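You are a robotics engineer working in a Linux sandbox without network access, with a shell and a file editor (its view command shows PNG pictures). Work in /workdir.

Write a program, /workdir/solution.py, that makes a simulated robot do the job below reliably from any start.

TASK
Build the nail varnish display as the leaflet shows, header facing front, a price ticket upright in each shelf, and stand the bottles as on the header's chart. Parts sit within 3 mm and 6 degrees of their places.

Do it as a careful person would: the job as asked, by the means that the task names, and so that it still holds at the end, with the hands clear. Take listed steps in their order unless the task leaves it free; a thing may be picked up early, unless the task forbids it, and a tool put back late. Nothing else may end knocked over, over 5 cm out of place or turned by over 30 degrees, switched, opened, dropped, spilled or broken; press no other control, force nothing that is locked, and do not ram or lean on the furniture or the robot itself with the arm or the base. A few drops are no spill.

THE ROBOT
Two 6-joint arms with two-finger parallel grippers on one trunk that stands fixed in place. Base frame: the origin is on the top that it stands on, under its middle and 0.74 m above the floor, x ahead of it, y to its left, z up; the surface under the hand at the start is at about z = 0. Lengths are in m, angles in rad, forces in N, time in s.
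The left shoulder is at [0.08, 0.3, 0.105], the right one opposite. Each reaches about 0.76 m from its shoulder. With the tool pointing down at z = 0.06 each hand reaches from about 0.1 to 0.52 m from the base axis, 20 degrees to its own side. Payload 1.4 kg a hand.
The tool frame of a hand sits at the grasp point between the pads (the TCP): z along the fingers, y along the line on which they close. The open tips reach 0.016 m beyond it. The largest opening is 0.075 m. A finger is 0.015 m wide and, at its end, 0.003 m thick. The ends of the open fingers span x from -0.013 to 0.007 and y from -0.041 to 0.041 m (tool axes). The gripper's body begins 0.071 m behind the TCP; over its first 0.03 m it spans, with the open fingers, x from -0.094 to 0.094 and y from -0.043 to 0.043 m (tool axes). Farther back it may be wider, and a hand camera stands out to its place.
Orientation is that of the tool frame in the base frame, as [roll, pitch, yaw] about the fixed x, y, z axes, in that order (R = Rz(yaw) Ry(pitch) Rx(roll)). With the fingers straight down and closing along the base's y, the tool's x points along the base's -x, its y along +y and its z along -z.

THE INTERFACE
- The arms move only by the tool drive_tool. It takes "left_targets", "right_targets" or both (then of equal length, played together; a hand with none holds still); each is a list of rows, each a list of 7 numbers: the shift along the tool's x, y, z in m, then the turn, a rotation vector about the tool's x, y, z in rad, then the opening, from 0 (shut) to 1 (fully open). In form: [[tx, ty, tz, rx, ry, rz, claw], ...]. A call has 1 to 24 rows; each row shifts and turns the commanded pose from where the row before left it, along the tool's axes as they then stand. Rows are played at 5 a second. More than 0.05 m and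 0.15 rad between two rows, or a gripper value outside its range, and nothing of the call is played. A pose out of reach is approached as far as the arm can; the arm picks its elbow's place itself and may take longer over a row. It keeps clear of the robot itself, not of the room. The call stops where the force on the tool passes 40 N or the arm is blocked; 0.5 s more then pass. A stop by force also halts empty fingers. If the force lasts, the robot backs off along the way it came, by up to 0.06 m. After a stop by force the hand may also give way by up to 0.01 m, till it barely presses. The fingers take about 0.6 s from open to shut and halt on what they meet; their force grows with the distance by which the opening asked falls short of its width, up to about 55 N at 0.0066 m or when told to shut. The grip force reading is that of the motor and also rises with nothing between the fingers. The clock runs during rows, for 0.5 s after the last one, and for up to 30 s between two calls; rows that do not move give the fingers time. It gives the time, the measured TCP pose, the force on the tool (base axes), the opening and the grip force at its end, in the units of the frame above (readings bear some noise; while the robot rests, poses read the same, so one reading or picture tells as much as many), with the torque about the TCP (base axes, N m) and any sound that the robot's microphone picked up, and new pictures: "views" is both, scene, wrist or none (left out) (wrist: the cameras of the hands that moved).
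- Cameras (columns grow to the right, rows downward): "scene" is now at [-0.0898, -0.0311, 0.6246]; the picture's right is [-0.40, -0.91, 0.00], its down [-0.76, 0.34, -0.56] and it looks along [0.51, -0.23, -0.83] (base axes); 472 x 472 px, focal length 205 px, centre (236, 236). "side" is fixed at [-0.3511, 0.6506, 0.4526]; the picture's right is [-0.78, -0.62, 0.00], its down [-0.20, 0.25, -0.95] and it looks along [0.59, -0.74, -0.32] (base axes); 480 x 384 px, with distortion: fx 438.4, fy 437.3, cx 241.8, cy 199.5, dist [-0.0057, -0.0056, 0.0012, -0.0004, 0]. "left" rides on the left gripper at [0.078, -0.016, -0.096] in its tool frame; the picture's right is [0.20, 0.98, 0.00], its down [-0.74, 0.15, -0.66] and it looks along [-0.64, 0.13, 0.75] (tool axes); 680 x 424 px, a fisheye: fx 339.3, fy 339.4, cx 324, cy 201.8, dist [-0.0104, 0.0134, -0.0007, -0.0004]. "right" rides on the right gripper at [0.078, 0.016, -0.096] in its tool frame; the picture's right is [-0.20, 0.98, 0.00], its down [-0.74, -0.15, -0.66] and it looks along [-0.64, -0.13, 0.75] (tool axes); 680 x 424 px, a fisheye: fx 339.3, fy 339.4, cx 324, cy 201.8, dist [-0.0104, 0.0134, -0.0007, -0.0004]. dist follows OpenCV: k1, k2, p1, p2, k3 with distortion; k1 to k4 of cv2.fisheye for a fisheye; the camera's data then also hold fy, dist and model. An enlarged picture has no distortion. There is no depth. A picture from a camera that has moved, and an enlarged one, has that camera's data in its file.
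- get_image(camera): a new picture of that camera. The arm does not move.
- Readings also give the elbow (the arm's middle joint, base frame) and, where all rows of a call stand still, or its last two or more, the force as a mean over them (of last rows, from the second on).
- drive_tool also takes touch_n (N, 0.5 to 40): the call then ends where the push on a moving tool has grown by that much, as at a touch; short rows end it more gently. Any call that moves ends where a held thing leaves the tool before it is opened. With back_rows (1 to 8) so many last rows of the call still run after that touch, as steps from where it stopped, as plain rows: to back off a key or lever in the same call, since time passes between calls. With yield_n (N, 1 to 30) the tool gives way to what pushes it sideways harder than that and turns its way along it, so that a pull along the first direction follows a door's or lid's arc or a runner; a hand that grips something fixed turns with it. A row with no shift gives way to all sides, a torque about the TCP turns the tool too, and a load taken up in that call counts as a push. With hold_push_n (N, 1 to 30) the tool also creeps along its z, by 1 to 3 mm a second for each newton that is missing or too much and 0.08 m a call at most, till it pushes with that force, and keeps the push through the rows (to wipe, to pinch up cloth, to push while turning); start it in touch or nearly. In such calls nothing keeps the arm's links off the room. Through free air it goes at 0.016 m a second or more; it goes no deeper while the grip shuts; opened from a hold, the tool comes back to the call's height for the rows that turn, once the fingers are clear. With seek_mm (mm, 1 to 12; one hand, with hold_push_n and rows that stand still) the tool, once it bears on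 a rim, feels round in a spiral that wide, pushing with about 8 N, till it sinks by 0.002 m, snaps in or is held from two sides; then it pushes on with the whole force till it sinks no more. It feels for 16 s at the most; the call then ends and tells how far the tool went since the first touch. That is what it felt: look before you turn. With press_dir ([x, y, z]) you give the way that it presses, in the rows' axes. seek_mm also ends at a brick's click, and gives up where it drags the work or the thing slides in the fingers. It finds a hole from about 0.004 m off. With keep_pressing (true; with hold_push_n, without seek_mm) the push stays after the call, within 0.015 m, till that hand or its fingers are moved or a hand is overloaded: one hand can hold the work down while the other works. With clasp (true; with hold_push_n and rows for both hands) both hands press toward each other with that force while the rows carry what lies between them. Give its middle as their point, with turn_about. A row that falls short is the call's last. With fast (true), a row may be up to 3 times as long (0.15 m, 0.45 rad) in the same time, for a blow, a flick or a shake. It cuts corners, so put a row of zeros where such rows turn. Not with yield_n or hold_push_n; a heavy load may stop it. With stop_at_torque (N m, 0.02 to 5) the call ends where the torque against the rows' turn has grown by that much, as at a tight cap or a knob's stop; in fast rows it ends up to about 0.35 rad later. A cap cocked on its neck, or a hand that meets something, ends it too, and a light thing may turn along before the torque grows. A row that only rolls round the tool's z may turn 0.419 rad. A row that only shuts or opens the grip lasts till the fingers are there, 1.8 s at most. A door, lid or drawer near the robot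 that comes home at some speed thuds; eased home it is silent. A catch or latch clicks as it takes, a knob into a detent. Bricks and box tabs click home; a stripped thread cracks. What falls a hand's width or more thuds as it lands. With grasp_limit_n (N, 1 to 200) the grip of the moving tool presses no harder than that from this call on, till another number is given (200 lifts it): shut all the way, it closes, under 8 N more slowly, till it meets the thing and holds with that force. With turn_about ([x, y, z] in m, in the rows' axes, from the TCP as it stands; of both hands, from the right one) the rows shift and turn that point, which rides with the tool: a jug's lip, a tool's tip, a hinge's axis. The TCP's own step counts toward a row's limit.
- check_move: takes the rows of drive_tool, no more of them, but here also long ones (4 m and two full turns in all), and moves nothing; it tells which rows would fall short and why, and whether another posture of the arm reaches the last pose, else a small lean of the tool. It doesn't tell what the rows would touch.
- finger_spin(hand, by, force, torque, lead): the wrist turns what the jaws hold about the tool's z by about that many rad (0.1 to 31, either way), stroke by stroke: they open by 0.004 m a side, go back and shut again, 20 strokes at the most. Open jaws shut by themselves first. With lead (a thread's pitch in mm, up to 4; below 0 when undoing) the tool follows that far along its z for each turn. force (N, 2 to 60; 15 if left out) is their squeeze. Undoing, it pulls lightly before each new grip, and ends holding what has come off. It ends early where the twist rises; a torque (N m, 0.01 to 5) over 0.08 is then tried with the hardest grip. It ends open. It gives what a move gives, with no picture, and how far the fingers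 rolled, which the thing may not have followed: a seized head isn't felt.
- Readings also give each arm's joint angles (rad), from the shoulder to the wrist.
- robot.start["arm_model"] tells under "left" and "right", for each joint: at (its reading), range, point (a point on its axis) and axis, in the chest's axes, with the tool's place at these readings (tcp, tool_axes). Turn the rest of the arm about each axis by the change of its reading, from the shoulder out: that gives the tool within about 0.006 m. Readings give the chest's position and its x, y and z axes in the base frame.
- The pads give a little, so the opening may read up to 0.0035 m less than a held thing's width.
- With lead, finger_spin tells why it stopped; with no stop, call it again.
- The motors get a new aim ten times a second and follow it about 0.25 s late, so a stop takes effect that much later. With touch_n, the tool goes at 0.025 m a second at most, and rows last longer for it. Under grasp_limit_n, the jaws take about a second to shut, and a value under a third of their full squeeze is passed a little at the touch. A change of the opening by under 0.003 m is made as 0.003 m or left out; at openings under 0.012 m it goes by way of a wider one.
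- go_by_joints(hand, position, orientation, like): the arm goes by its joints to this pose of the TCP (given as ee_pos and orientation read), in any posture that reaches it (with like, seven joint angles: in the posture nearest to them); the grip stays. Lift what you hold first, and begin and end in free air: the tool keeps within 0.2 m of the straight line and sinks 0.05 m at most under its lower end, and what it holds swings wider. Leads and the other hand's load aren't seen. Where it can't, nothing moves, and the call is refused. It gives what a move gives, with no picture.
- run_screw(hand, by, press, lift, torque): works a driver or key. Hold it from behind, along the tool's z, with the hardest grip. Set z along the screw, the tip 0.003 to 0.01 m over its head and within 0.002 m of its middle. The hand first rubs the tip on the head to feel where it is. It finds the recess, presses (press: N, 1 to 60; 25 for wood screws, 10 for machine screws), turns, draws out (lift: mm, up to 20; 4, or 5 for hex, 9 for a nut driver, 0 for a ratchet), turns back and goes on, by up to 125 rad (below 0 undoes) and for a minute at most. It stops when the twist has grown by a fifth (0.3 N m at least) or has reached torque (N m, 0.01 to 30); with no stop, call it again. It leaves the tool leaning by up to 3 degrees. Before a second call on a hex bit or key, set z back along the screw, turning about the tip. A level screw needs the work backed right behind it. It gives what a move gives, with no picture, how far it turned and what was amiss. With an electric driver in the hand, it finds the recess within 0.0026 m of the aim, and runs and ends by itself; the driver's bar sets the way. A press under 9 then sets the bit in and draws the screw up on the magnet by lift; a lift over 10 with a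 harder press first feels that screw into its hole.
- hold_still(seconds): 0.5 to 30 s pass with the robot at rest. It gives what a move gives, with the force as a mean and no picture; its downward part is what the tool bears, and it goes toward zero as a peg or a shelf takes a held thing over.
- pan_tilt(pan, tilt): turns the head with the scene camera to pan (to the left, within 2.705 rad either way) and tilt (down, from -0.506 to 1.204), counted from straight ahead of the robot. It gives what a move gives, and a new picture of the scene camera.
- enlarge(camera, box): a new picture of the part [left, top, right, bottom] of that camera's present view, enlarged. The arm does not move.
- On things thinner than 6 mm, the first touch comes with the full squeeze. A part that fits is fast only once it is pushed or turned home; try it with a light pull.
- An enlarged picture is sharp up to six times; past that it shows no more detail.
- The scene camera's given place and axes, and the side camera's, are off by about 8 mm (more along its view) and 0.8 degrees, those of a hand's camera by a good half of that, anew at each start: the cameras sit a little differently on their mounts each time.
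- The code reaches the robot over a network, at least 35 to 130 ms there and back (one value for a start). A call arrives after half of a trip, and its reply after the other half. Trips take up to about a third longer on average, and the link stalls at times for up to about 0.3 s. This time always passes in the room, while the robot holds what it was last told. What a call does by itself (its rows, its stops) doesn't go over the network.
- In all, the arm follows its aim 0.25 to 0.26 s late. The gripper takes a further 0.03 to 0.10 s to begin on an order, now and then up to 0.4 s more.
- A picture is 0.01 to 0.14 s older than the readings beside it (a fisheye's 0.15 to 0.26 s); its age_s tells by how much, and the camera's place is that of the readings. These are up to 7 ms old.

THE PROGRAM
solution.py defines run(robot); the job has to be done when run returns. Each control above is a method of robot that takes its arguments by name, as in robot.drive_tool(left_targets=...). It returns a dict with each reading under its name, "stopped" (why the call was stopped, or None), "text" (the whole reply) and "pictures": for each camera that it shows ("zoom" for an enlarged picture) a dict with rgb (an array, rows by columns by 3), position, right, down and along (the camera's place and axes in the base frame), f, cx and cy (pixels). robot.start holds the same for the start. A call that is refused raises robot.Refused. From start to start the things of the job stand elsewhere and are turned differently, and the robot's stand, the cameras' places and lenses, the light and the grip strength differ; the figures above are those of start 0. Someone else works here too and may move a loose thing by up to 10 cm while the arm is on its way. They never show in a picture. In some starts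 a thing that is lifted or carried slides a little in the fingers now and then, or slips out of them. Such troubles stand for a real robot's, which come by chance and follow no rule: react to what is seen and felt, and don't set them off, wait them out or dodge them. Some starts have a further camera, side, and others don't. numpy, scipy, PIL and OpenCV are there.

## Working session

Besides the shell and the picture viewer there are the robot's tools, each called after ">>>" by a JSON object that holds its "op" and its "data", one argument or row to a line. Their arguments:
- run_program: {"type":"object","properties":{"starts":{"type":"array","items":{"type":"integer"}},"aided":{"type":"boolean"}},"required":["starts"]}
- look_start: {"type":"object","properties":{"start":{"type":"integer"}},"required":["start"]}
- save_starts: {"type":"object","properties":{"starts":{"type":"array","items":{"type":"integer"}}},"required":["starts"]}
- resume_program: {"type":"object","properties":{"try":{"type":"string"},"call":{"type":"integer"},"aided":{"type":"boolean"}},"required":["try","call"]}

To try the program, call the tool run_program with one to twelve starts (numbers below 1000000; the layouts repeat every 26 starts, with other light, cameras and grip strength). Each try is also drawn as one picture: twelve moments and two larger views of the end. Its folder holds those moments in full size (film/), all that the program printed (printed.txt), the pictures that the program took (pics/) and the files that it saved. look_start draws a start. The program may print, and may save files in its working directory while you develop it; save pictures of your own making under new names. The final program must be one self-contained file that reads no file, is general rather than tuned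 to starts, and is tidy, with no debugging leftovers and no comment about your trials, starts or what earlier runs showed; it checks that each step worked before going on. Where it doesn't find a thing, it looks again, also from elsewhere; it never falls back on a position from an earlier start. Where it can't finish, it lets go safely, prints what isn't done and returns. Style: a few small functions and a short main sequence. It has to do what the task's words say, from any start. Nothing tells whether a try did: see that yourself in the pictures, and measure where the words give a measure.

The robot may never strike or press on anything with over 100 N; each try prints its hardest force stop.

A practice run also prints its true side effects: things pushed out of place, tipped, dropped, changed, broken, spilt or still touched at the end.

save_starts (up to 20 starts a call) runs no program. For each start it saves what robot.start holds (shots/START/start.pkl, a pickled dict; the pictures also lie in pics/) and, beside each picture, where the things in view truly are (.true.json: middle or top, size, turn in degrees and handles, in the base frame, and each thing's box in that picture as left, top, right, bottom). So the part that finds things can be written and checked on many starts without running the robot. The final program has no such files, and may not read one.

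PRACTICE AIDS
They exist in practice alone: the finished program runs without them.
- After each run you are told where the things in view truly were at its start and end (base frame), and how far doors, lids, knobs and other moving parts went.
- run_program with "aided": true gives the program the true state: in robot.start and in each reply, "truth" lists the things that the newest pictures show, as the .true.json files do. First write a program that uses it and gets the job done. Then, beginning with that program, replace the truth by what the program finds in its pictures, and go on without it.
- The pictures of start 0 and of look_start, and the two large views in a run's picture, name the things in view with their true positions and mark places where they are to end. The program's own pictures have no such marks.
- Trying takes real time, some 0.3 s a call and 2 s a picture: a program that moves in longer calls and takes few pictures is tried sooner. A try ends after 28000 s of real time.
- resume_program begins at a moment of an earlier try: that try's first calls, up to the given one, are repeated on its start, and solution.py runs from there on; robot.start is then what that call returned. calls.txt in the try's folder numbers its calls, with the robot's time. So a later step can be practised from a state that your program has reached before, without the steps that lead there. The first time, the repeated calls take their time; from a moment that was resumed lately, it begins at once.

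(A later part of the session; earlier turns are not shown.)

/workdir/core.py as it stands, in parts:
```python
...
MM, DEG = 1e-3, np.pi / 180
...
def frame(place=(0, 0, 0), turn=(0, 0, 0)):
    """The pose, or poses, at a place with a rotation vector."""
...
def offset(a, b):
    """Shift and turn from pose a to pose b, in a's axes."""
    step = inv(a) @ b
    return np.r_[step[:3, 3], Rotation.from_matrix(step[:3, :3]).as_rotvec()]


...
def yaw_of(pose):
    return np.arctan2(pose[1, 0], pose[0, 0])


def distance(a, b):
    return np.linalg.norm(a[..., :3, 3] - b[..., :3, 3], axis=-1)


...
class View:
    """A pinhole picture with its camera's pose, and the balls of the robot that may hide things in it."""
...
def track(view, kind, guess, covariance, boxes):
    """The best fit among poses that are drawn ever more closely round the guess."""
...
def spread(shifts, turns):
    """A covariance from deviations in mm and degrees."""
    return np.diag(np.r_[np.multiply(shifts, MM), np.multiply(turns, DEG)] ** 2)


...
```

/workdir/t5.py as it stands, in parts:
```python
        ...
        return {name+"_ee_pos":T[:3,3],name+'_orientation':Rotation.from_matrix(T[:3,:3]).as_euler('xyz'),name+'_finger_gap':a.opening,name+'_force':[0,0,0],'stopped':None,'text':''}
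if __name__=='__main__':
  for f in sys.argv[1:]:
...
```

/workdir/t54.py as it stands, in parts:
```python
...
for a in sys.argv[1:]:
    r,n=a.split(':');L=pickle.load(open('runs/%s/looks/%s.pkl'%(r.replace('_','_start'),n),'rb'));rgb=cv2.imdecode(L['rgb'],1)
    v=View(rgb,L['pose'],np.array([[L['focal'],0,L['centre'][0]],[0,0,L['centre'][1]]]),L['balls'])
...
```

>>> {"op": "run_program", "data": {
  "starts": [236,240,242,252,253,254,256,257],
  "aided": true
}}

```text
start 236: the program ran to its end; ended at 1444 s after 949 calls; force stops 0; side effects: none; picture: runs/045_start236/film.png
truly, at the start (base frame, m): black display base middle [0.31, -0.213, 0.013], turned 0.0 degrees; purple stepped side middle [0.436, -0.379, 0.062], turned -92.0 degrees; purple stepped side middle [0.435, -0.435, 0.062], turned -92.0 degrees; white shelf bar middle [0.115, -0.061, 0.008], turned 80.0 degrees; white shelf bar middle [0.264, -0.033, 0.008], turned 27.0 degrees; white shelf bar middle [0.524, -0.159, 0.008], turned -32.0 degrees; pink header card middle [0.41, 0.036, 0.074], turned -95.0 degrees; yellow price ticket middle [0.397, -0.504, 0.023], turned -106.0 degrees; yellow price ticket middle [0.446, -0.518, 0.023], turned -106.0 degrees; yellow price ticket middle [0.494, -0.531, 0.023], turned -106.0 degrees; red nail varnish middle [0.344, -0.502, 0.033], turned -112.0 degrees; pink nail varnish middle [0.142, -0.354, 0.033], turned -69.0 degrees; orange nail varnish middle [0.148, -0.587, 0.033], turned -118.0 degrees; yellow nail varnish middle [0.31, -0.347, 0.033], turned 96.0 degrees; green nail varnish middle [0.149, -0.257, 0.033], turned -57.0 degrees; teal nail varnish middle [0.297, -0.547, 0.033], turned -114.0 degrees
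truly, at the end (base frame, m): black display base middle [0.31, -0.213, 0.013], turned 0.0 degrees; purple stepped side middle [0.241, -0.212, 0.063], turned 0.0 degrees; purple stepped side middle [0.381, -0.213, 0.063], turned 0.0 degrees; white shelf bar middle [0.31, -0.268, 0.039], turned -1.0 degrees; white shelf bar middle [0.311, -0.222, 0.067], turned 0.0 degrees; white shelf bar middle [0.31, -0.176, 0.095], turned 0.0 degrees; pink header card middle [0.312, -0.143, 0.159], turned 0.0 degrees; yellow price ticket middle [0.311, -0.191, 0.109], turned 0.0 degrees; yellow price ticket middle [0.312, -0.237, 0.081], turned 180.0 degrees; yellow price ticket middle [0.311, -0.284, 0.053], turned 179.0 degrees; red nail varnish middle [0.271, -0.261, 0.069], turned -51.0 degrees; pink nail varnish middle [0.31, -0.261, 0.069], turned -102.0 degrees; orange nail varnish middle [0.35, -0.263, 0.069], turned -22.0 degrees; yellow nail varnish middle [0.272, -0.215, 0.097], turned 133.0 degrees; green nail varnish middle [0.311, -0.215, 0.097], turned 135.0 degrees; teal nail varnish middle [0.352, -0.215, 0.097], turned 13.0 degrees

start 240: the program ran to its end; ended at 2021 s after 1239 calls; force stops 0; side effects: none; picture: runs/045_start240/film.png
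truly, at the start (base frame, m): black display base middle [0.353, -0.012, 0.013], turned 82.0 degrees; purple stepped side middle [0.425, -0.193, 0.062], turned -94.0 degrees; purple stepped side middle [0.421, -0.249, 0.062], turned -94.0 degrees; white shelf bar middle [0.164, 0.066, 0.008], turned 115.0 degrees; white shelf bar middle [0.34, 0.235, 0.008], turned -108.0 degrees; white shelf bar middle [0.629, 0.099, 0.008], turned 104.0 degrees; pink header card middle [0.476, 0.197, 0.074], turned -111.0 degrees; yellow price ticket middle [0.37, -0.336, 0.023], turned -108.0 degrees; yellow price ticket middle [0.417, -0.352, 0.023], turned -108.0 degrees; yellow price ticket middle [0.465, -0.368, 0.023], turned -108.0 degrees; red nail varnish middle [0.292, -0.266, 0.033], turned 167.0 degrees; pink nail varnish middle [0.181, -0.274, 0.033], turned -73.0 degrees; orange nail varnish middle [0.23, -0.368, 0.033], turned -64.0 degrees; yellow nail varnish middle [0.201, -0.106, 0.033], turned -107.0 degrees; green nail varnish middle [0.129, -0.065, 0.033], turned -113.0 degrees; teal nail varnish middle [0.302, -0.331, 0.033], turned -102.0 degrees
truly, at the end (base frame, m): black display base middle [0.328, 0.015, 0.013], turned -118.0 degrees; purple stepped side middle [0.296, -0.047, 0.063], turned -118.0 degrees; purple stepped side middle [0.361, 0.077, 0.063], turned -118.0 degrees; white shelf bar middle [0.279, 0.041, 0.039], turned -118.0 degrees; white shelf bar middle [0.32, 0.019, 0.067], turned -118.0 degrees; white shelf bar middle [0.361, -0.003, 0.095], turned -118.0 degrees; pink header card middle [0.389, -0.018, 0.159], turned -118.0 degrees; yellow price ticket middle [0.306, 0.027, 0.081], turned -118.0 degrees; yellow price ticket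 middle [0.347, 0.004, 0.109], turned -118.0 degrees; yellow price ticket middle [0.265, 0.05, 0.053], turned 62.0 degrees; red nail varnish middle [0.303, 0.074, 0.069], turned -126.0 degrees; pink nail varnish middle [0.284, 0.038, 0.069], turned 19.0 degrees; orange nail varnish middle [0.266, 0.003, 0.069], turned 4.0 degrees; yellow nail varnish middle [0.343, 0.053, 0.097], turned -99.0 degrees; green nail varnish middle [0.325, 0.015, 0.097], turned 104.0 degrees; teal nail varnish middle [0.307, -0.019, 0.097], turned -119.0 degrees

start 242: the program ran to its end; ended at 1429 s after 967 calls; force stops 0; side effects: none; picture: runs/045_start242/film.png
truly, at the start (base frame, m): black display base middle [0.33, -0.307, 0.013], turned -83.0 degrees; purple stepped side middle [0.439, -0.472, 0.062], turned -97.0 degrees; purple stepped side middle [0.432, -0.528, 0.062], turned -97.0 degrees; white shelf bar middle [0.126, -0.109, 0.008], turned 35.0 degrees; white shelf bar middle [0.299, -0.049, 0.008], turned -102.0 degrees; white shelf bar middle [0.392, -0.043, 0.008], turned -98.0 degrees; pink header card middle [0.544, -0.166, 0.074], turned -78.0 degrees; yellow price ticket middle [0.382, -0.636, 0.023], turned -87.0 degrees; yellow price ticket middle [0.432, -0.633, 0.023], turned -87.0 degrees; yellow price ticket middle [0.482, -0.63, 0.023], turned -87.0 degrees; red nail varnish middle [0.296, -0.559, 0.033], turned -88.0 degrees; pink nail varnish middle [0.173, -0.564, 0.033], turned -106.0 degrees; orange nail varnish middle [0.278, -0.731, 0.033], turned -75.0 degrees; yellow nail varnish middle [0.311, -0.448, 0.033], turned -110.0 degrees; green nail varnish middle [0.186, -0.382, 0.033], turned -76.0 degrees;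 teal nail varnish middle [0.334, -0.61, 0.033], turned -82.0 degrees
truly, at the end (base frame, m): black display base middle [0.33, -0.307, 0.013], turned -83.0 degrees; purple stepped side middle [0.321, -0.238, 0.063], turned -83.0 degrees; purple stepped side middle [0.339, -0.377, 0.063], turned -83.0 degrees; white shelf bar middle [0.275, -0.315, 0.039], turned -82.0 degrees; white shelf bar middle [0.321, -0.309, 0.067], turned -83.0 degrees; white shelf bar middle [0.367, -0.303, 0.095], turned -83.0 degrees; pink header card middle [0.399, -0.298, 0.159], turned -83.0 degrees; yellow price ticket middle [0.351, -0.305, 0.109], turned -83.0 degrees; yellow price ticket middle [0.305, -0.312, 0.081], turned -83.0 degrees; yellow price ticket middle [0.26, -0.318, 0.053], turned -82.0 degrees; red nail varnish middle [0.276, -0.275, 0.069], turned -87.0 degrees; pink nail varnish middle [0.282, -0.315, 0.069], turned -36.0 degrees; orange nail varnish middle [0.287, -0.354, 0.069], turned 10.0 degrees; yellow nail varnish middle [0.323, -0.269, 0.097], turned -132.0 degrees; green nail varnish middle [0.328, -0.309, 0.097], turned 12.0 degrees; teal nail varnish middle [0.333, -0.348, 0.097], turned -18.0 degrees

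start 252: the program ran to its end; ended at 1482 s after 946 calls; force stops 0; side effects: none; picture: runs/045_start252/film.png
truly, at the start (base frame, m): black display base middle [0.387, 0.064, 0.013], turned -2.0 degrees; purple stepped side middle [0.412, -0.076, 0.062], turned -91.0 degrees; purple stepped side middle [0.411, -0.132, 0.062], turned -91.0 degrees; white shelf bar middle [0.228, 0.24, 0.008], turned 106.0 degrees; white shelf bar middle [0.349, 0.276, 0.008], turned -104.0 degrees; white shelf bar middle [0.62, 0.269, 0.008], turned 51.0 degrees; pink header card middle [0.483, 0.357, 0.074], turned -98.0 degrees; yellow price ticket middle [0.357, -0.23, 0.023], turned -92.0 degrees; yellow price ticket middle [0.407, -0.232, 0.023], turned -92.0 degrees; yellow price ticket middle [0.457, -0.233, 0.023], turned -92.0 degrees; red nail varnish middle [0.296, -0.159, 0.033], turned -88.0 degrees; pink nail varnish middle [0.178, -0.06, 0.033], turned -52.0 degrees; orange nail varnish middle [0.114, -0.166, 0.033], turned -93.0 degrees; yellow nail varnish middle [0.297, -0.058, 0.033], turned -80.0 degrees; green nail varnish middle [0.175, 0.008, 0.033], turned 34.0 degrees; teal nail varnish middle [0.206, -0.176, 0.033], turned -93.0 degrees
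truly, at the end (base frame, m): black display base middle [0.387, 0.064, 0.013], turned -2.0 degrees; purple stepped side middle [0.317, 0.068, 0.063], turned -2.0 degrees; purple stepped side middle [0.457, 0.061, 0.063], turned -2.0 degrees; white shelf bar middle [0.385, 0.009, 0.039], turned -3.0 degrees; white shelf bar middle [0.387, 0.054, 0.067], turned -3.0 degrees; white shelf bar middle [0.388, 0.101, 0.095], turned -3.0 degrees; pink header card middle [0.39, 0.136, 0.159], turned -3.0 degrees; yellow price ticket middle [0.388, 0.086, 0.108], turned -3.0 degrees; yellow price ticket middle [0.385, 0.038, 0.081], turned -3.0 degrees; yellow price ticket middle [0.385, -0.007, 0.053], turned 177.0 degrees; red nail varnish middle [0.346, 0.017, 0.069], turned -9.0 degrees; pink nail varnish middle [0.386, 0.015, 0.069], turned -13.0 degrees; orange nail varnish middle [0.426, 0.013, 0.069], turned 109.0 degrees; yellow nail varnish middle [0.348, 0.063, 0.097], turned -89.0 degrees; green nail varnish middle [0.387, 0.061, 0.097], turned 30.0 degrees; teal nail varnish middle [0.428, 0.059, 0.097], turned -93.0 degrees

start 253: the program ran to its end; ended at 1588 s after 1071 calls; force stops 0; side effects: none; picture: runs/045_start253/film.png
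truly, at the start (base frame, m): black display base middle [0.298, 0.041, 0.013], turned -89.0 degrees; purple stepped side middle [0.415, -0.108, 0.062], turned -97.0 degrees; purple stepped side middle [0.408, -0.164, 0.062], turned -97.0 degrees; white shelf bar middle [0.241, 0.273, 0.008], turned -78.0 degrees; white shelf bar middle [0.353, 0.37, 0.008], turned 113.0 degrees; white shelf bar middle [0.565, 0.067, 0.008], turned -175.0 degrees; pink header card middle [0.536, 0.228, 0.074], turned -67.0 degrees; yellow price ticket middle [0.375, -0.302, 0.023], turned -81.0 degrees; yellow price ticket middle [0.425, -0.294, 0.023], turned -81.0 degrees; yellow price ticket middle [0.474, -0.287, 0.023], turned -81.0 degrees; red nail varnish middle [0.173, -0.178, 0.033], turned -64.0 degrees; pink nail varnish middle [0.292, -0.228, 0.033], turned -80.0 degrees; orange nail varnish middle [0.164, -0.251, 0.033], turned -85.0 degrees; yellow nail varnish middle [0.285, -0.102, 0.033], turned -81.0 degrees; green nail varnish middle [0.168, -0.06, 0.033], turned -128.0 degrees; teal nail varnish middle [0.292, -0.283, 0.033], turned 45.0 degrees
truly, at the end (base frame, m): black display base middle [0.298, 0.041, 0.013], turned -89.0 degrees; purple stepped side middle [0.296, 0.111, 0.063], turned -89.0 degrees; purple stepped side middle [0.3, -0.029, 0.063], turned -89.0 degrees; white shelf bar middle [0.289, 0.04, 0.067], turned -89.0 degrees; white shelf bar middle [0.243, 0.039, 0.039], turned -89.0 degrees; white shelf bar middle [0.335, 0.041, 0.095], turned -89.0 degrees; pink header card middle [0.368, 0.043, 0.159], turned -89.0 degrees; yellow price ticket middle [0.319, 0.04, 0.109], turned 91.0 degrees; yellow price ticket middle [0.273, 0.04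, 0.081], turned 90.0 degrees; yellow price ticket middle [0.227, 0.039, 0.053], turned 91.0 degrees; red nail varnish middle [0.248, 0.08, 0.069], turned -161.0 degrees; pink nail varnish middle [0.249, 0.04, 0.069], turned -30.0 degrees; orange nail varnish middle [0.25, 0.0, 0.069], turned 9.0 degrees; yellow nail varnish middle [0.294, 0.08, 0.097], turned -152.0 degrees; green nail varnish middle [0.295, 0.041, 0.097], turned -155.0 degrees; teal nail varnish middle [0.296, 0.001, 0.097], turned 10.0 degrees

start 254: the program ran to its end; ended at 1813 s after 1158 calls; force stops 0; side effects: none; picture: runs/045_start254/film.png
truly, at the start (base frame, m): black display base middle [0.415, -0.204, 0.013], turned -7.0 degrees; purple stepped side middle [0.445, -0.391, 0.062], turned -89.0 degrees; purple stepped side middle [0.446, -0.447, 0.062], turned -89.0 degrees; white shelf bar middle [0.12, -0.08, 0.008], turned 111.0 degrees; white shelf bar middle [0.396, 0.046, 0.008], turned -91.0 degrees; white shelf bar middle [0.243, 0.023, 0.008], turned 86.0 degrees; pink header card middle [0.524, 0.028, 0.074], turned -115.0 degrees; yellow price ticket middle [0.377, -0.555, 0.023], turned -91.0 degrees; yellow price ticket middle [0.427, -0.556, 0.023], turned -91.0 degrees; yellow price ticket middle [0.477, -0.557, 0.023], turned -91.0 degrees; red nail varnish middle [0.313, -0.469, 0.033], turned -107.0 degrees; pink nail varnish middle [0.171, -0.359, 0.033], turned -54.0 degrees; orange nail varnish middle [0.33, -0.613, 0.033], turned -113.0 degrees; yellow nail varnish middle [0.277, -0.228, 0.033], turned 164.0 degrees; green nail varnish middle [0.262, -0.284, 0.033], turned -75.0 degrees; teal nail varnish middle [0.33,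 -0.521, 0.033], turned -96.0 degrees
truly, at the end (base frame, m): black display base middle [0.432, -0.201, 0.013], turned -118.0 degrees; purple stepped side middle [0.465, -0.139, 0.063], turned -118.0 degrees; purple stepped side middle [0.399, -0.263, 0.063], turned -118.0 degrees; white shelf bar middle [0.465, -0.218, 0.095], turned -118.0 degrees; white shelf bar middle [0.383, -0.176, 0.039], turned -118.0 degrees; white shelf bar middle [0.424, -0.197, 0.067], turned -118.0 degrees; pink header card middle [0.494, -0.233, 0.159], turned -118.0 degrees; yellow price ticket middle [0.451, -0.212, 0.108], turned 62.0 degrees; yellow price ticket middle [0.41, -0.189, 0.081], turned 62.0 degrees; yellow price ticket middle [0.37, -0.168, 0.053], turned 62.0 degrees; red nail varnish middle [0.408, -0.143, 0.069], turned -132.0 degrees; pink nail varnish middle [0.389, -0.178, 0.069], turned 149.0 degrees; orange nail varnish middle [0.37, -0.214, 0.069], turned -27.0 degrees; yellow nail varnish middle [0.449, -0.164, 0.097], turned 136.0 degrees; green nail varnish middle [0.429, -0.2, 0.097], turned -67.0 degrees; teal nail varnish middle [0.411, -0.236, 0.097], turned -44.0 degrees

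start 256: the program ran to its end; ended at 1682 s after 1073 calls; force stops 0; side effects: none; picture: runs/045_start256/film.png
truly, at the start (base frame, m): black display base middle [0.393, -0.317, 0.013], turned -176.0 degrees; purple stepped side middle [0.434, -0.456, 0.062], turned -95.0 degrees; purple stepped side middle [0.429, -0.512, 0.062], turned -95.0 degrees; white shelf bar middle [0.113, -0.101, 0.008], turned -67.0 degrees; white shelf bar middle [0.373, -0.087, 0.008], turned -87.0 degrees; white shelf bar middle [0.58, -0.079, 0.008], turned 88.0 degrees; pink header card middle [0.512, -0.064, 0.074], turned -86.0 degrees; yellow price ticket middle [0.383, -0.636, 0.023], turned -126.0 degrees; yellow price ticket middle [0.423, -0.665, 0.023], turned -126.0 degrees; yellow price ticket middle [0.464, -0.694, 0.023], turned -126.0 degrees; red nail varnish middle [0.183, -0.57, 0.033], turned 27.0 degrees; pink nail varnish middle [0.107, -0.51, 0.033], turned -105.0 degrees; orange nail varnish middle [0.109, -0.636, 0.033], turned -54.0 degrees; yellow nail varnish middle [0.192, -0.419, 0.033], turned -112.0 degrees; green nail varnish middle [0.273, -0.443, 0.033], turned -110.0 degrees; teal nail varnish middle [0.306, -0.57, 0.033], turned 154.0 degrees
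truly, at the end (base frame, m): black display base middle [0.393, -0.317, 0.013], turned -176.0 degrees; purple stepped side middle [0.463, -0.313, 0.063], turned -176.0 degrees; purple stepped side middle [0.323, -0.322, 0.063], turned -176.0 degrees; white shelf bar middle [0.389, -0.261, 0.039], turned -176.0 degrees; white shelf bar middle [0.392, -0.308, 0.067], turned -176.0 degrees; white shelf bar middle [0.395, -0.353, 0.095], turned -176.0 degrees; pink header card middle [0.398, -0.384, 0.159], turned -176.0 degrees; yellow price ticket middle [0.395, -0.337, 0.109], turned 4.0 degrees; yellow price ticket middle [0.392, -0.293, 0.081], turned -176.0 degrees; yellow price ticket middle [0.387, -0.245, 0.052], turned -177.0 degrees; red nail varnish middle [0.43, -0.263, 0.069], turned 93.0 degrees; pink nail varnish middle [0.389, -0.266, 0.069], turned -21.0 degrees; orange nail varnish middle [0.349, -0.269, 0.069], turned -98.0 degrees; yellow nail varnish middle [0.433, -0.312, 0.097], turned -161.0 degrees; green nail varnish middle [0.392, -0.315, 0.097], turned 151.0 degrees; teal nail varnish middle [0.354, -0.317, 0.097], turned 121.0 degrees

start 257: the program ran to its end; ended at 1939 s after 1224 calls; force stops 0; side effects: none; picture: runs/045_start257/film.png
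truly, at the start (base frame, m): black display base middle [0.356, 0.031, 0.013], turned 11.0 degrees; purple stepped side middle [0.422, -0.16, 0.062], turned -102.0 degrees; purple stepped side middle [0.411, -0.215, 0.062], turned -102.0 degrees; white shelf bar middle [0.143, 0.005, 0.008], turned 129.0 degrees; white shelf bar middle [0.245, 0.252, 0.008], turned 81.0 degrees; white shelf bar middle [0.614, 0.059, 0.008], turned -80.0 degrees; pink header card middle [0.49, 0.229, 0.074], turned -91.0 degrees; yellow price ticket middle [0.379, -0.328, 0.023], turned -72.0 degrees; yellow price ticket middle [0.426, -0.313, 0.023], turned -72.0 degrees; yellow price ticket middle [0.474, -0.298, 0.023], turned -72.0 degrees; red nail varnish middle [0.284, -0.26, 0.033], turned -93.0 degrees; pink nail varnish middle [0.18, -0.191, 0.033], turned -126.0 degrees; orange nail varnish middle [0.205, -0.398, 0.033], turned 136.0 degrees; yellow nail varnish middle [0.284, -0.114, 0.033], turned 37.0 degrees; green nail varnish middle [0.159, -0.108, 0.033], turned -73.0 degrees; teal nail varnish middle [0.286, -0.317, 0.033], turned -92.0 degrees
truly, at the end (base frame, m): black display base middle [0.356, 0.032, 0.013], turned 11.0 degrees; purple stepped side middle [0.425, 0.045, 0.063], turned 11.0 degrees; purple stepped side middle [0.288, 0.019, 0.063], turned 11.0 degrees; white shelf bar middle [0.366, -0.022, 0.039], turned 11.0 degrees; white shelf bar middle [0.358, 0.023, 0.067], turned 11.0 degrees; white shelf bar middle [0.35, 0.068, 0.095], turned 11.0 degrees; pink header card middle [0.343, 0.1, 0.159], turned 11.0 degrees; yellow price ticket middle [0.36, 0.007, 0.081], turned 11.0 degrees; yellow price ticket middle [0.37, -0.037, 0.053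], turned 11.0 degrees; yellow price ticket middle [0.352, 0.052, 0.109], turned 11.0 degrees; red nail varnish middle [0.327, -0.023, 0.069], turned -48.0 degrees; pink nail varnish middle [0.365, -0.016, 0.069], turned -110.0 degrees; orange nail varnish middle [0.404, -0.008, 0.069], turned -41.0 degrees; yellow nail varnish middle [0.317, 0.022, 0.097], turned 48.0 degrees; green nail varnish middle [0.357, 0.029, 0.097], turned 4.0 degrees; teal nail varnish middle [0.396, 0.037, 0.097], turned -27.0 degrees
```

```bash
cd /workdir && python3 sumr.py 045 | cut -c1-200 | head -120
```

```text
== 236 (L2) real 1411 sim 1444 bo:7,7,7,7,7,7,7,7,7,7 si:9,9 sh:7,7,7 he:11 ti:7,12,12
     c89 aside-bottle
     c428 T grab ticket is not where it was
== 240 (L6) real 2313 sim 2021 sh:7,7,7,7,7,7 si:27,9 he:18 ti:7,7,12 bo:7,7,7,7,46!,12,7,7,7,12
     c86 aside-shelf
     c134 aside-base
     c164 aside-shelf
     c208 aside-base
     ... 2 more
     c682 T grab ticket is not where it was
     c687 T grab ticket is not where it was
== 242 (L8) real 1473 sim 1429 si:9,9 sh:7,7,7 he:11 ti:7,7,12 bo:16,16,25,7,7,16,7,7,16
     c84 LOST ticket
     c278 T grab shelf is not where it was
== 252 (L18) real 1501 sim 1482 si:14,9 sh:12,7,7 he:11 ti:12,12,27 bo:7,7,7,7,7,7,16,7,7
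== 253 (L19) real 1641 sim 1588 si:23,14 sh:12,7,7 he:11 ti:7,17,22,12 bo:7,7,7,21,7,7,25,7,7
     c549 T grab ticket is not where it was
     c556 T grab ticket is not where it was
     c582 T grab ticket is not where it was
     c587 T grab ticket is not where it was
     c592 T grab ticket is not where it was
== 254 (L20) real 1911 sim 1813 bo:7,7,16,16,7,7,16,25,7,7 si:9,14 sh:7,7,7,7,7,7 he:11 ti:12,7,27
     c95 aside-bottle
     c137 aside-base
     c420 aside-shelf
     c666 T grab ticket is not where it was
== 256 (L22) real 1641 sim 1682 si:9,9 sh:7,7,7,7 he:24 ti:14,12,12 bo:7,7,7,7,7,7,7,7,7
     c41 LOST bottle
     c87 LOST bottle
     c302 aside-shelf
     c530 T grab ticket is not where it was
     c549 T grab fingers missed ticket
== 257 (L23) real 2058 sim 1939 sh:7,7,7,27 si:18,9 he:11 ti:28!,7,17,26!,32!,28!,26!,7 bo:7,7,7,7,16,7,16,7,7
     c95 aside-shelf
     c555 T grab ticket is not where it was
     c560 T grab ticket is not where it was
     c626 T grab ticket is not where it was
     c798 T place ticket does not go in
```

```bash
cd /workdir && ls runs/045_start236/film runs/045_start236 | head -50; python3 -c "
import cv2;print(cv2.imread('runs/045_start236/film.png').shape)"; ls runs/045_start236/pics | tail -5; du -sh runs; df -h . | tail -1
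```

```text
runs/045_start236:
calls.txt
film
film.png
joints.txt
log.txt
looks
pics
printed.txt
solution.py
w141.pkl
w189.pkl
w231.pkl
w273.pkl
w315.pkl
w363.pkl
w417.pkl
w475.pkl
w523.pkl
w573.pkl
w613.pkl
w653.pkl
w693.pkl
w733.pkl
w777.pkl
w821.pkl
w861.pkl
w89.pkl
w903.pkl
w949.pkl

runs/045_start236/film:
00_0s.png
01_51s.png
02_105s.png
03_156s.png
04_245s.png
05_393s.png
06_549s.png
07_736s.png
08_864s.png
09_1014s.png
10_1254s.png
11_1444s.png
(1000, 1280, 3)
981_zoom.png
986_zoom.json
986_zoom.png
993_zoom.json
993_zoom.png
15G	runs
/dev/vda        252G   17G   65G  21% /
```

View /workdir/runs/045_start257/film.png

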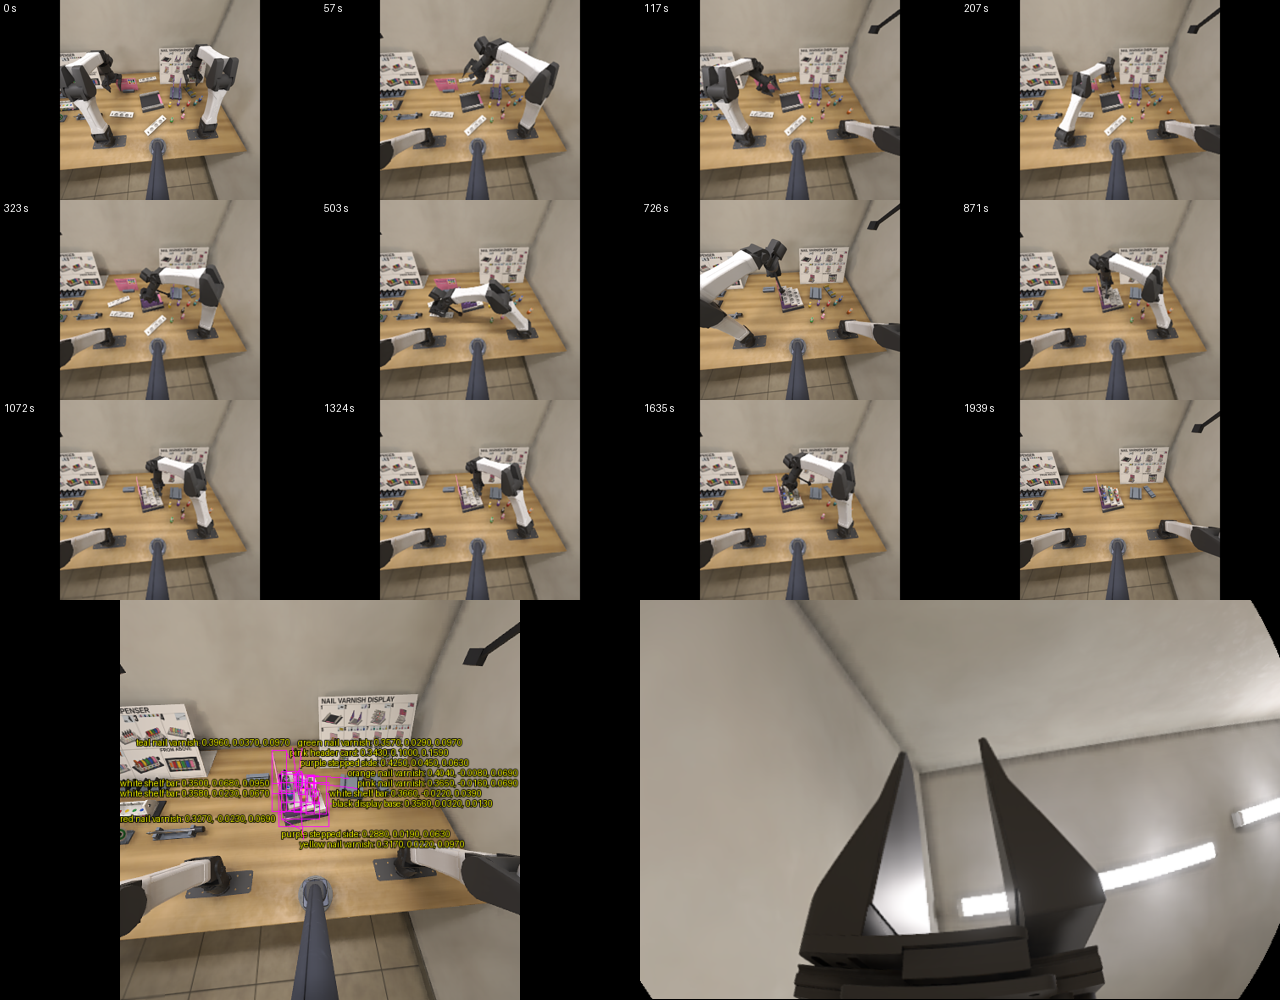

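```bash
cd /workdir && awk '$3>="c536" && $3<="c625" && length($3)==4' runs/045_start253/log.txt | cut -c1-170
```

```text
 929  838 c539 look 086 right ti1:0.65/0.65 
 929  838 c539   placed 0.9 0.2 -1.4 0.3 0.3 -0.3
 934  844 c542 look 087 right ba:0.56/0.32 
 934  844 c542 CHECKPOINT
 934  844 c542 MOVE ticket 2 right 1.7 (477 -282 5 y-80) -> (227 44 36 y-88) pad(0 0 26) w2 tilt 15
 940  854 c549 look 088 right ti:0.63/1.00 
 940  854 c549 TROUBLE in grab the ticket is not where it was
 940  854 c549 MOVE ticket 2 right 2.0 (478 -282 6 y-80) -> (227 44 36 y-88) pad(0 0 26) w2 tilt 0
 947  866 c556 look 089 right ba:0.49/0.05 ti:0.34/0.53 
 947  866 c556 TROUBLE in grab the ticket is not where it was
 958  874 c572 survey missing []
 963  883 c575 look 091 right  
 964  883 c575 err ba(1,5) si(-113,83) si(-106,139) sh(2,-228) sh(-19,-323) sh(-231,-20) he(-169,-179) ti(104,21) ti(54,13) ti(5,6) bo(2,4) bo(2,2) bo(2,4) bo(1,6) bo(2,4
 964  883 c575 scene error -1.4 1.8 -1.5 -0.1 0.2 -0.3
 964  883 c575 MOVE ticket 2 right 2.2 (479 -281 6 y-81) -> (227 44 36 y-88) pad(10 0 26) w2 tilt 0
 971  894 c582 look 092 right ti:0.47/0.65 
 971  894 c582 TROUBLE in grab the ticket is not where it was
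 971  894 c582 MOVE ticket 2 right 1.9 (479 -281 6 y-82) -> (227 44 36 y-88) pad(0 0 26) w2 tilt 0
 975  899 c587 look 093 right ti:0.53/0.82 
 975  899 c587 TROUBLE in grab the ticket is not where it was
 975  899 c587 MOVE ticket 2 right 2.4 (479 -280 5 y-80) -> (227 44 36 y-88) pad(-10 0 26) w2 tilt 0
 979  904 c592 look 094 right ti:0.39/0.96 
 979  904 c592 TROUBLE in grab the ticket is not where it was
 989  911 c608 survey missing []
 995  921 c611 look 096 right  
 996  921 c611 err ba(1,5) si(-113,84) si(-106,140) sh(2,-228) sh(-19,-323) sh(-231,-20) he(-169,-179) ti(104,20) ti(54,12) ti(5,5) bo(1,4) bo(4,3) bo(2,4) bo(1,6) bo(2,4
 996  921 c611 scene error -1.3 1.8 -1.6 -0.1 0.2 -0.3
 996  921 c611 MOVE ticket 2 right 2.4 (479 -282 5 y-81) -> (227 44 36 y-88) pad(0 0 26) w2 tilt 0
1000  927 c616 look 097 right ti:0.72/1.00 
```

```bash
cd /workdir && awk '$3>="c520" && $3<="c575" && length($3)==4' runs/045_start256/log.txt | cut -c1-170
```

```text
 908  846 c523 look 084 right ba:0.77/0.14 
 908  846 c523 CHECKPOINT
 908  846 c523 MOVE ticket 1 right 1.6 (433 -658 6 y-126) -> (395 -283 64 y-176) pad(0 0 26) w2 tilt 0
 915  858 c530 look 085 right ba:0.62/0.15 ti:0.74/0.83 
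 915  858 c530 TROUBLE in grab the ticket is not where it was
 915  858 c530 MOVE ticket 1 right 2.2 (431 -658 6 y-125) -> (395 -283 64 y-176) pad(0 0 26) w2 tilt 0
 918  862 c535 look 086 right ba:0.61/0.14 ti:0.78/0.82 
 927  878 c545   settle 6 0.4 2.7 7.4 -0.9 -0.0 0.0 bias 3.4 0.4 -1.8 0.1 -0.6 -0.0
 929  882 c549 TROUBLE in grab the fingers missed the ticket
 941  889 c564 survey missing []
 946  900 c567 look 088 right  
 947  900 c567 err ba(4,8) si(35,151) si(40,207) sh(282,-152) sh(22,-166) sh(-185,-174) he(-112,-314) ti(46,-24) ti(6,5) ti(5,6) bo(3,7) bo(3,6) bo(4,6) bo(4,7) bo(2,7) b
 947  900 c567 scene error 1.0 3.8 -0.3 1.2 -0.2 -0.1
 947  900 c567 MOVE ticket 1 right 2.6 (429 -660 5 y-125) -> (395 -283 64 y-176) pad(10 0 26) w2 tilt 0
 951  906 c572 look 089 right ba:0.56/0.16 ti:0.65/0.84 
```

```bash
cd /workdir && cat t42.py; python3 t42.py 045 253 ticket 088 089 092 093 094 097 2>&1 | tail -8
```

```text
"""t42.py run start kind look... : fits vs prior and truth"""
from dbg import *
d=glob.glob('runs/%s_start%s*/looks/'%(sys.argv[1],sys.argv[2]))[0];ims=[]
for n in sys.argv[4:]:
    L=pickle.load(open(d+n+'.pkl','rb'));rgb=cv2.imdecode(L['rgb'],1)
    v=View(rgb,L['pose'],np.array([[L['focal'],0,L['centre'][0]],[0,0,L['centre'][1]]]),L['balls']);im=cv2.resize(bgr(v),None,fx=3,fy=3,interpolation=cv2.INTER_CUBIC)
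    for (k,p,q,seat,ld),b in zip(L['fits'],L['boxes']):
        if k==sys.argv[3] and q>0:
            pre=min([x[1] for x in L['pre']['things'] if x[0]==k],key=lambda x:distance(x,p))
            print(n,pp(p),'q%.2f'%q,'load' if ld else seat,'vs prior',fmt(offset(pre,p)),'| lean',fmt(offset(frame(p[:3,3],Z*yaw_of(p)),p))[12:])
            draw(v,k,pre,im,b,(255,0,0),3);draw(v,k,p,im,b,(0,255,0),3);c=(v.pixels(apply(p,SHAPES[k].balls[:,:3])).mean(0)*3).astype(int).clip(250,2040-250)
    ims.append(im[c[1]-250:c[1]+250,c[0]-250:c[0]+250])
cv2.imwrite('pics/a.png',stack(ims,3))
088 (478 -282 6 y-80) q0.63 None vs prior -0.2 0.7 1.9 -9.6 0.4 -0.0 | lean  -8.2 -0.0 -0.0
089 (478 -283 6 y-79) q0.34 None vs prior 0.9 -0.1 -0.8 9.4 0.0 0.9 | lean 1.2 0.1 -0.0
092 (479 -281 6 y-82) q0.47 None vs prior -0.8 0.3 0.0 6.3 0.9 -1.0 | lean 2.0 -0.0 0.0
093 (479 -280 5 y-80) q0.53 None vs prior -1.0 -0.6 -0.8 -9.5 -0.0 1.5 | lean 0 -7.6 0.0 0.0
094 (477 -281 6 y-78) q0.39 None vs prior 1.2 -2.1 0.5 4.4 -0.2 2.2 | lean  -3.1 0.0 0.0
097 (478 -279 6 y-80) q0.72 None vs prior -2.8 -0.9 0.9 -1.8 0.8 0.8 | lean -8.2 0.1 0.0
```

View /workdir/pics/a.png

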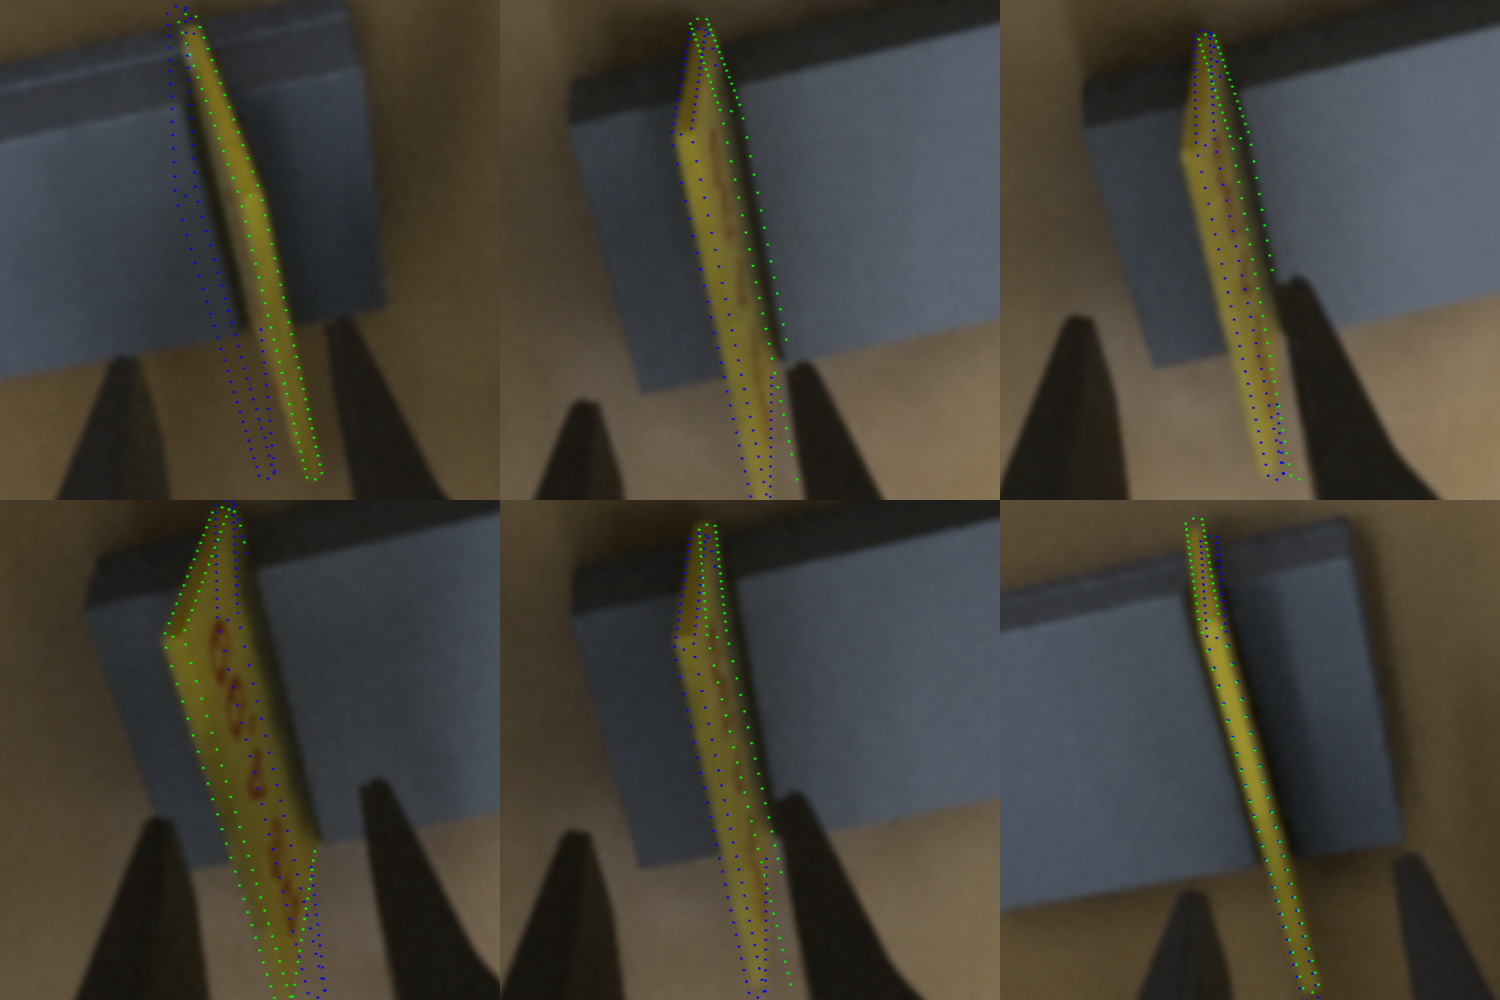

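```bash
cd /workdir && cat > t55.py <<'E'
"""racked ticket fits from several leans: t55.py run_start:look ..."""
from dbg import *
def load(a):
    r,n=a.split(':');L=pickle.load(open('runs/%s/looks/%s.pkl'%(r.replace('_','_start'),n),'rb'));rgb=cv2.imdecode(L['rgb'],1)
    return L,View(rgb,L['pose'],np.array([[L['focal'],0,L['centre'][0]],[0,0,L['centre'][1]]]),L['balls'])
lev=lambda p: frame([*p[:2,3],.006],Z*yaw_of(p))
lean=lambda p: offset(lev(p),p)[3]/DEG
if __name__=='__main__':
  for a in sys.argv[1:]:
    L,v=load(a)
    (k,p,q,_,_),b=[(f,b) for f,b in zip(L['fits'],L['boxes']) if f[0]=='ticket'][0]
    pre=min([x[1] for x in L['pre']['things'] if x[0]==k],key=lambda x:distance(x,p));out=[]
    for l in (-8,0,8):
        f=track(v,k,lev(pre)@frame(turn=X*l*DEG),spread((3,3,1.5),(1.5,1,2)),b);out.append('%d: q%.2f lean %.1f dy %.1f'%(l,f.quality,lean(f.pose),offset(pre,f.pose)[1]/MM))
    print(a,'was q%.2f lean %.1f'%(q,lean(p)),*out,sep=' | ')
E
OMP_NUM_THREADS=1 python3 t55.py 045_253:088 045_253:089 045_253:092 045_253:093 045_253:094 045_253:097 045_256:085 045_256:086 045_256:089; python3 t42.py 045 256 ticket 085 086 089; awk '$1>=535 && $1<=550' runs/045_start256/joints.txt
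```

```text
045_253:088 | was q0.63 lean -8.2 | -8: q0.64 lean -8.4 dy 0.5 | 0: q0.43 lean -1.1 dy 4.8 | 8: q0.30 lean 6.8 dy 6.1
045_253:089 | was q0.34 lean 1.2 | -8: q0.55 lean -8.5 dy -0.4 | 0: q0.23 lean 0.3 dy -0.9 | 8: q0.32 lean 7.3 dy 3.1
045_253:092 | was q0.47 lean 2.0 | -8: q0.56 lean -8.3 dy -0.8 | 0: q0.45 lean 1.3 dy -0.1 | 8: q0.33 lean 7.5 dy 2.2
045_253:093 | was q0.53 lean -7.6 | -8: q0.53 lean -7.9 dy -0.8 | 0: q0.35 lean -1.1 dy 2.9 | 8: q0.41 lean 7.1 dy -0.4
045_253:094 | was q0.39 lean -3.1 | -8: q0.54 lean -8.3 dy -0.8 | 0: q0.47 lean 0.8 dy -0.6 | 8: q0.33 lean 7.3 dy 3.0
045_253:097 | was q0.72 lean -8.2 | -8: q0.73 lean -8.4 dy -1.0 | 0: q0.43 lean -0.9 dy 3.3 | 8: q0.37 lean 6.6 dy 7.7
045_256:085 | was q0.74 lean 0.5 | -8: q0.49 lean -6.7 dy -5.8 | 0: q0.74 lean 0.4 dy -1.8 | 8: q0.51 lean 7.7 dy 2.4
045_256:086 | was q0.78 lean 0.5 | -8: q0.52 lean -7.0 dy -3.5 | 0: q0.77 lean 0.4 dy 0.7 | 8: q0.58 lean 8.0 dy -1.7
045_256:089 | was q0.65 lean 4.3 | -8: q0.39 lean -7.3 dy -5.4 | 0: q0.50 lean 1.4 dy -0.3 | 8: q0.64 lean 5.1 dy 1.7
085 (431 -658 6 y-125) q0.74 None vs prior 1.2 -1.7 -0.6 -7.4 1.7 1.1 | lean  0.5 -0.0 0.0
086 (431 -660 6 y-125) q0.78 None vs prior 1.2 0.7 0.2 -0.0 0.1 -0.1 | lean  0.5 0.0 -0.0
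089 (430 -660 6 y-125) q0.65 None vs prior -0.7 1.4 0.4 -0.3 0.5 0.2 | lean 4.3 0.0 -0.0
537 right 12 | -41.47 46.73 51.57 73.21 -0.26 -95.79 | -0.08 -1.01 0.45 -0.07 0.21 0.03 | 1.30 1.30 0.07 0.08 -0.65 -0.05 | -3.00 1.80 -2.00 | 19.0 0
539 right 11 | -41.47 46.73 51.57 73.21 -0.26 -95.79 | 0.02 -0.21 0.74 -0.36 0.09 -0.00 | 1.93 0.88 -4.79 0.27 -0.16 0.01 | 2.70 -1.50 1.70 | 19.0 0
541 right 15 | -41.59 53.43 44.33 77.73 0.09 -95.84 | 0.02 -0.28 -0.62 0.31 -0.13 -0.12 | 2.21 0.35 -3.89 0.18 -0.20 -0.01 | 1.40 0.00 1.00 | 19.0 0
543 right 11 | -41.59 53.43 44.33 77.73 0.09 -95.84 | -0.08 0.55 0.57 -0.08 -0.07 0.04 | 1.53 1.19 -8.11 0.57 0.09 -0.10 | -0.20 0.00 -0.80 | 19.0 0
545 right 11 | -41.59 53.43 44.33 77.73 0.09 -95.84 | -0.07 0.36 1.00 -0.50 -0.04 -0.06 | 2.73 0.69 -4.46 0.26 -0.33 -0.04 | -0.20 -0.10 -0.60 | 19.0 0
547 right 3 | -41.57 53.41 44.50 77.54 0.22 -95.76 | -0.09 0.39 0.84 -0.31 -0.17 -0.14 | 2.21 0.35 -3.89 0.18 -0.20 -0.01 | 0.40 -1.00 -1.00 | 19.0 0
549 right 13 | -41.53 47.20 51.43 73.74 -0.30 -95.84 | -0.00 1.04 -0.49 0.42 0.11 -0.07 | 2.21 0.35 -3.89 0.18 -0.20 -0.01 | 3.80 -3.20 0.80 | 19.0 0
```

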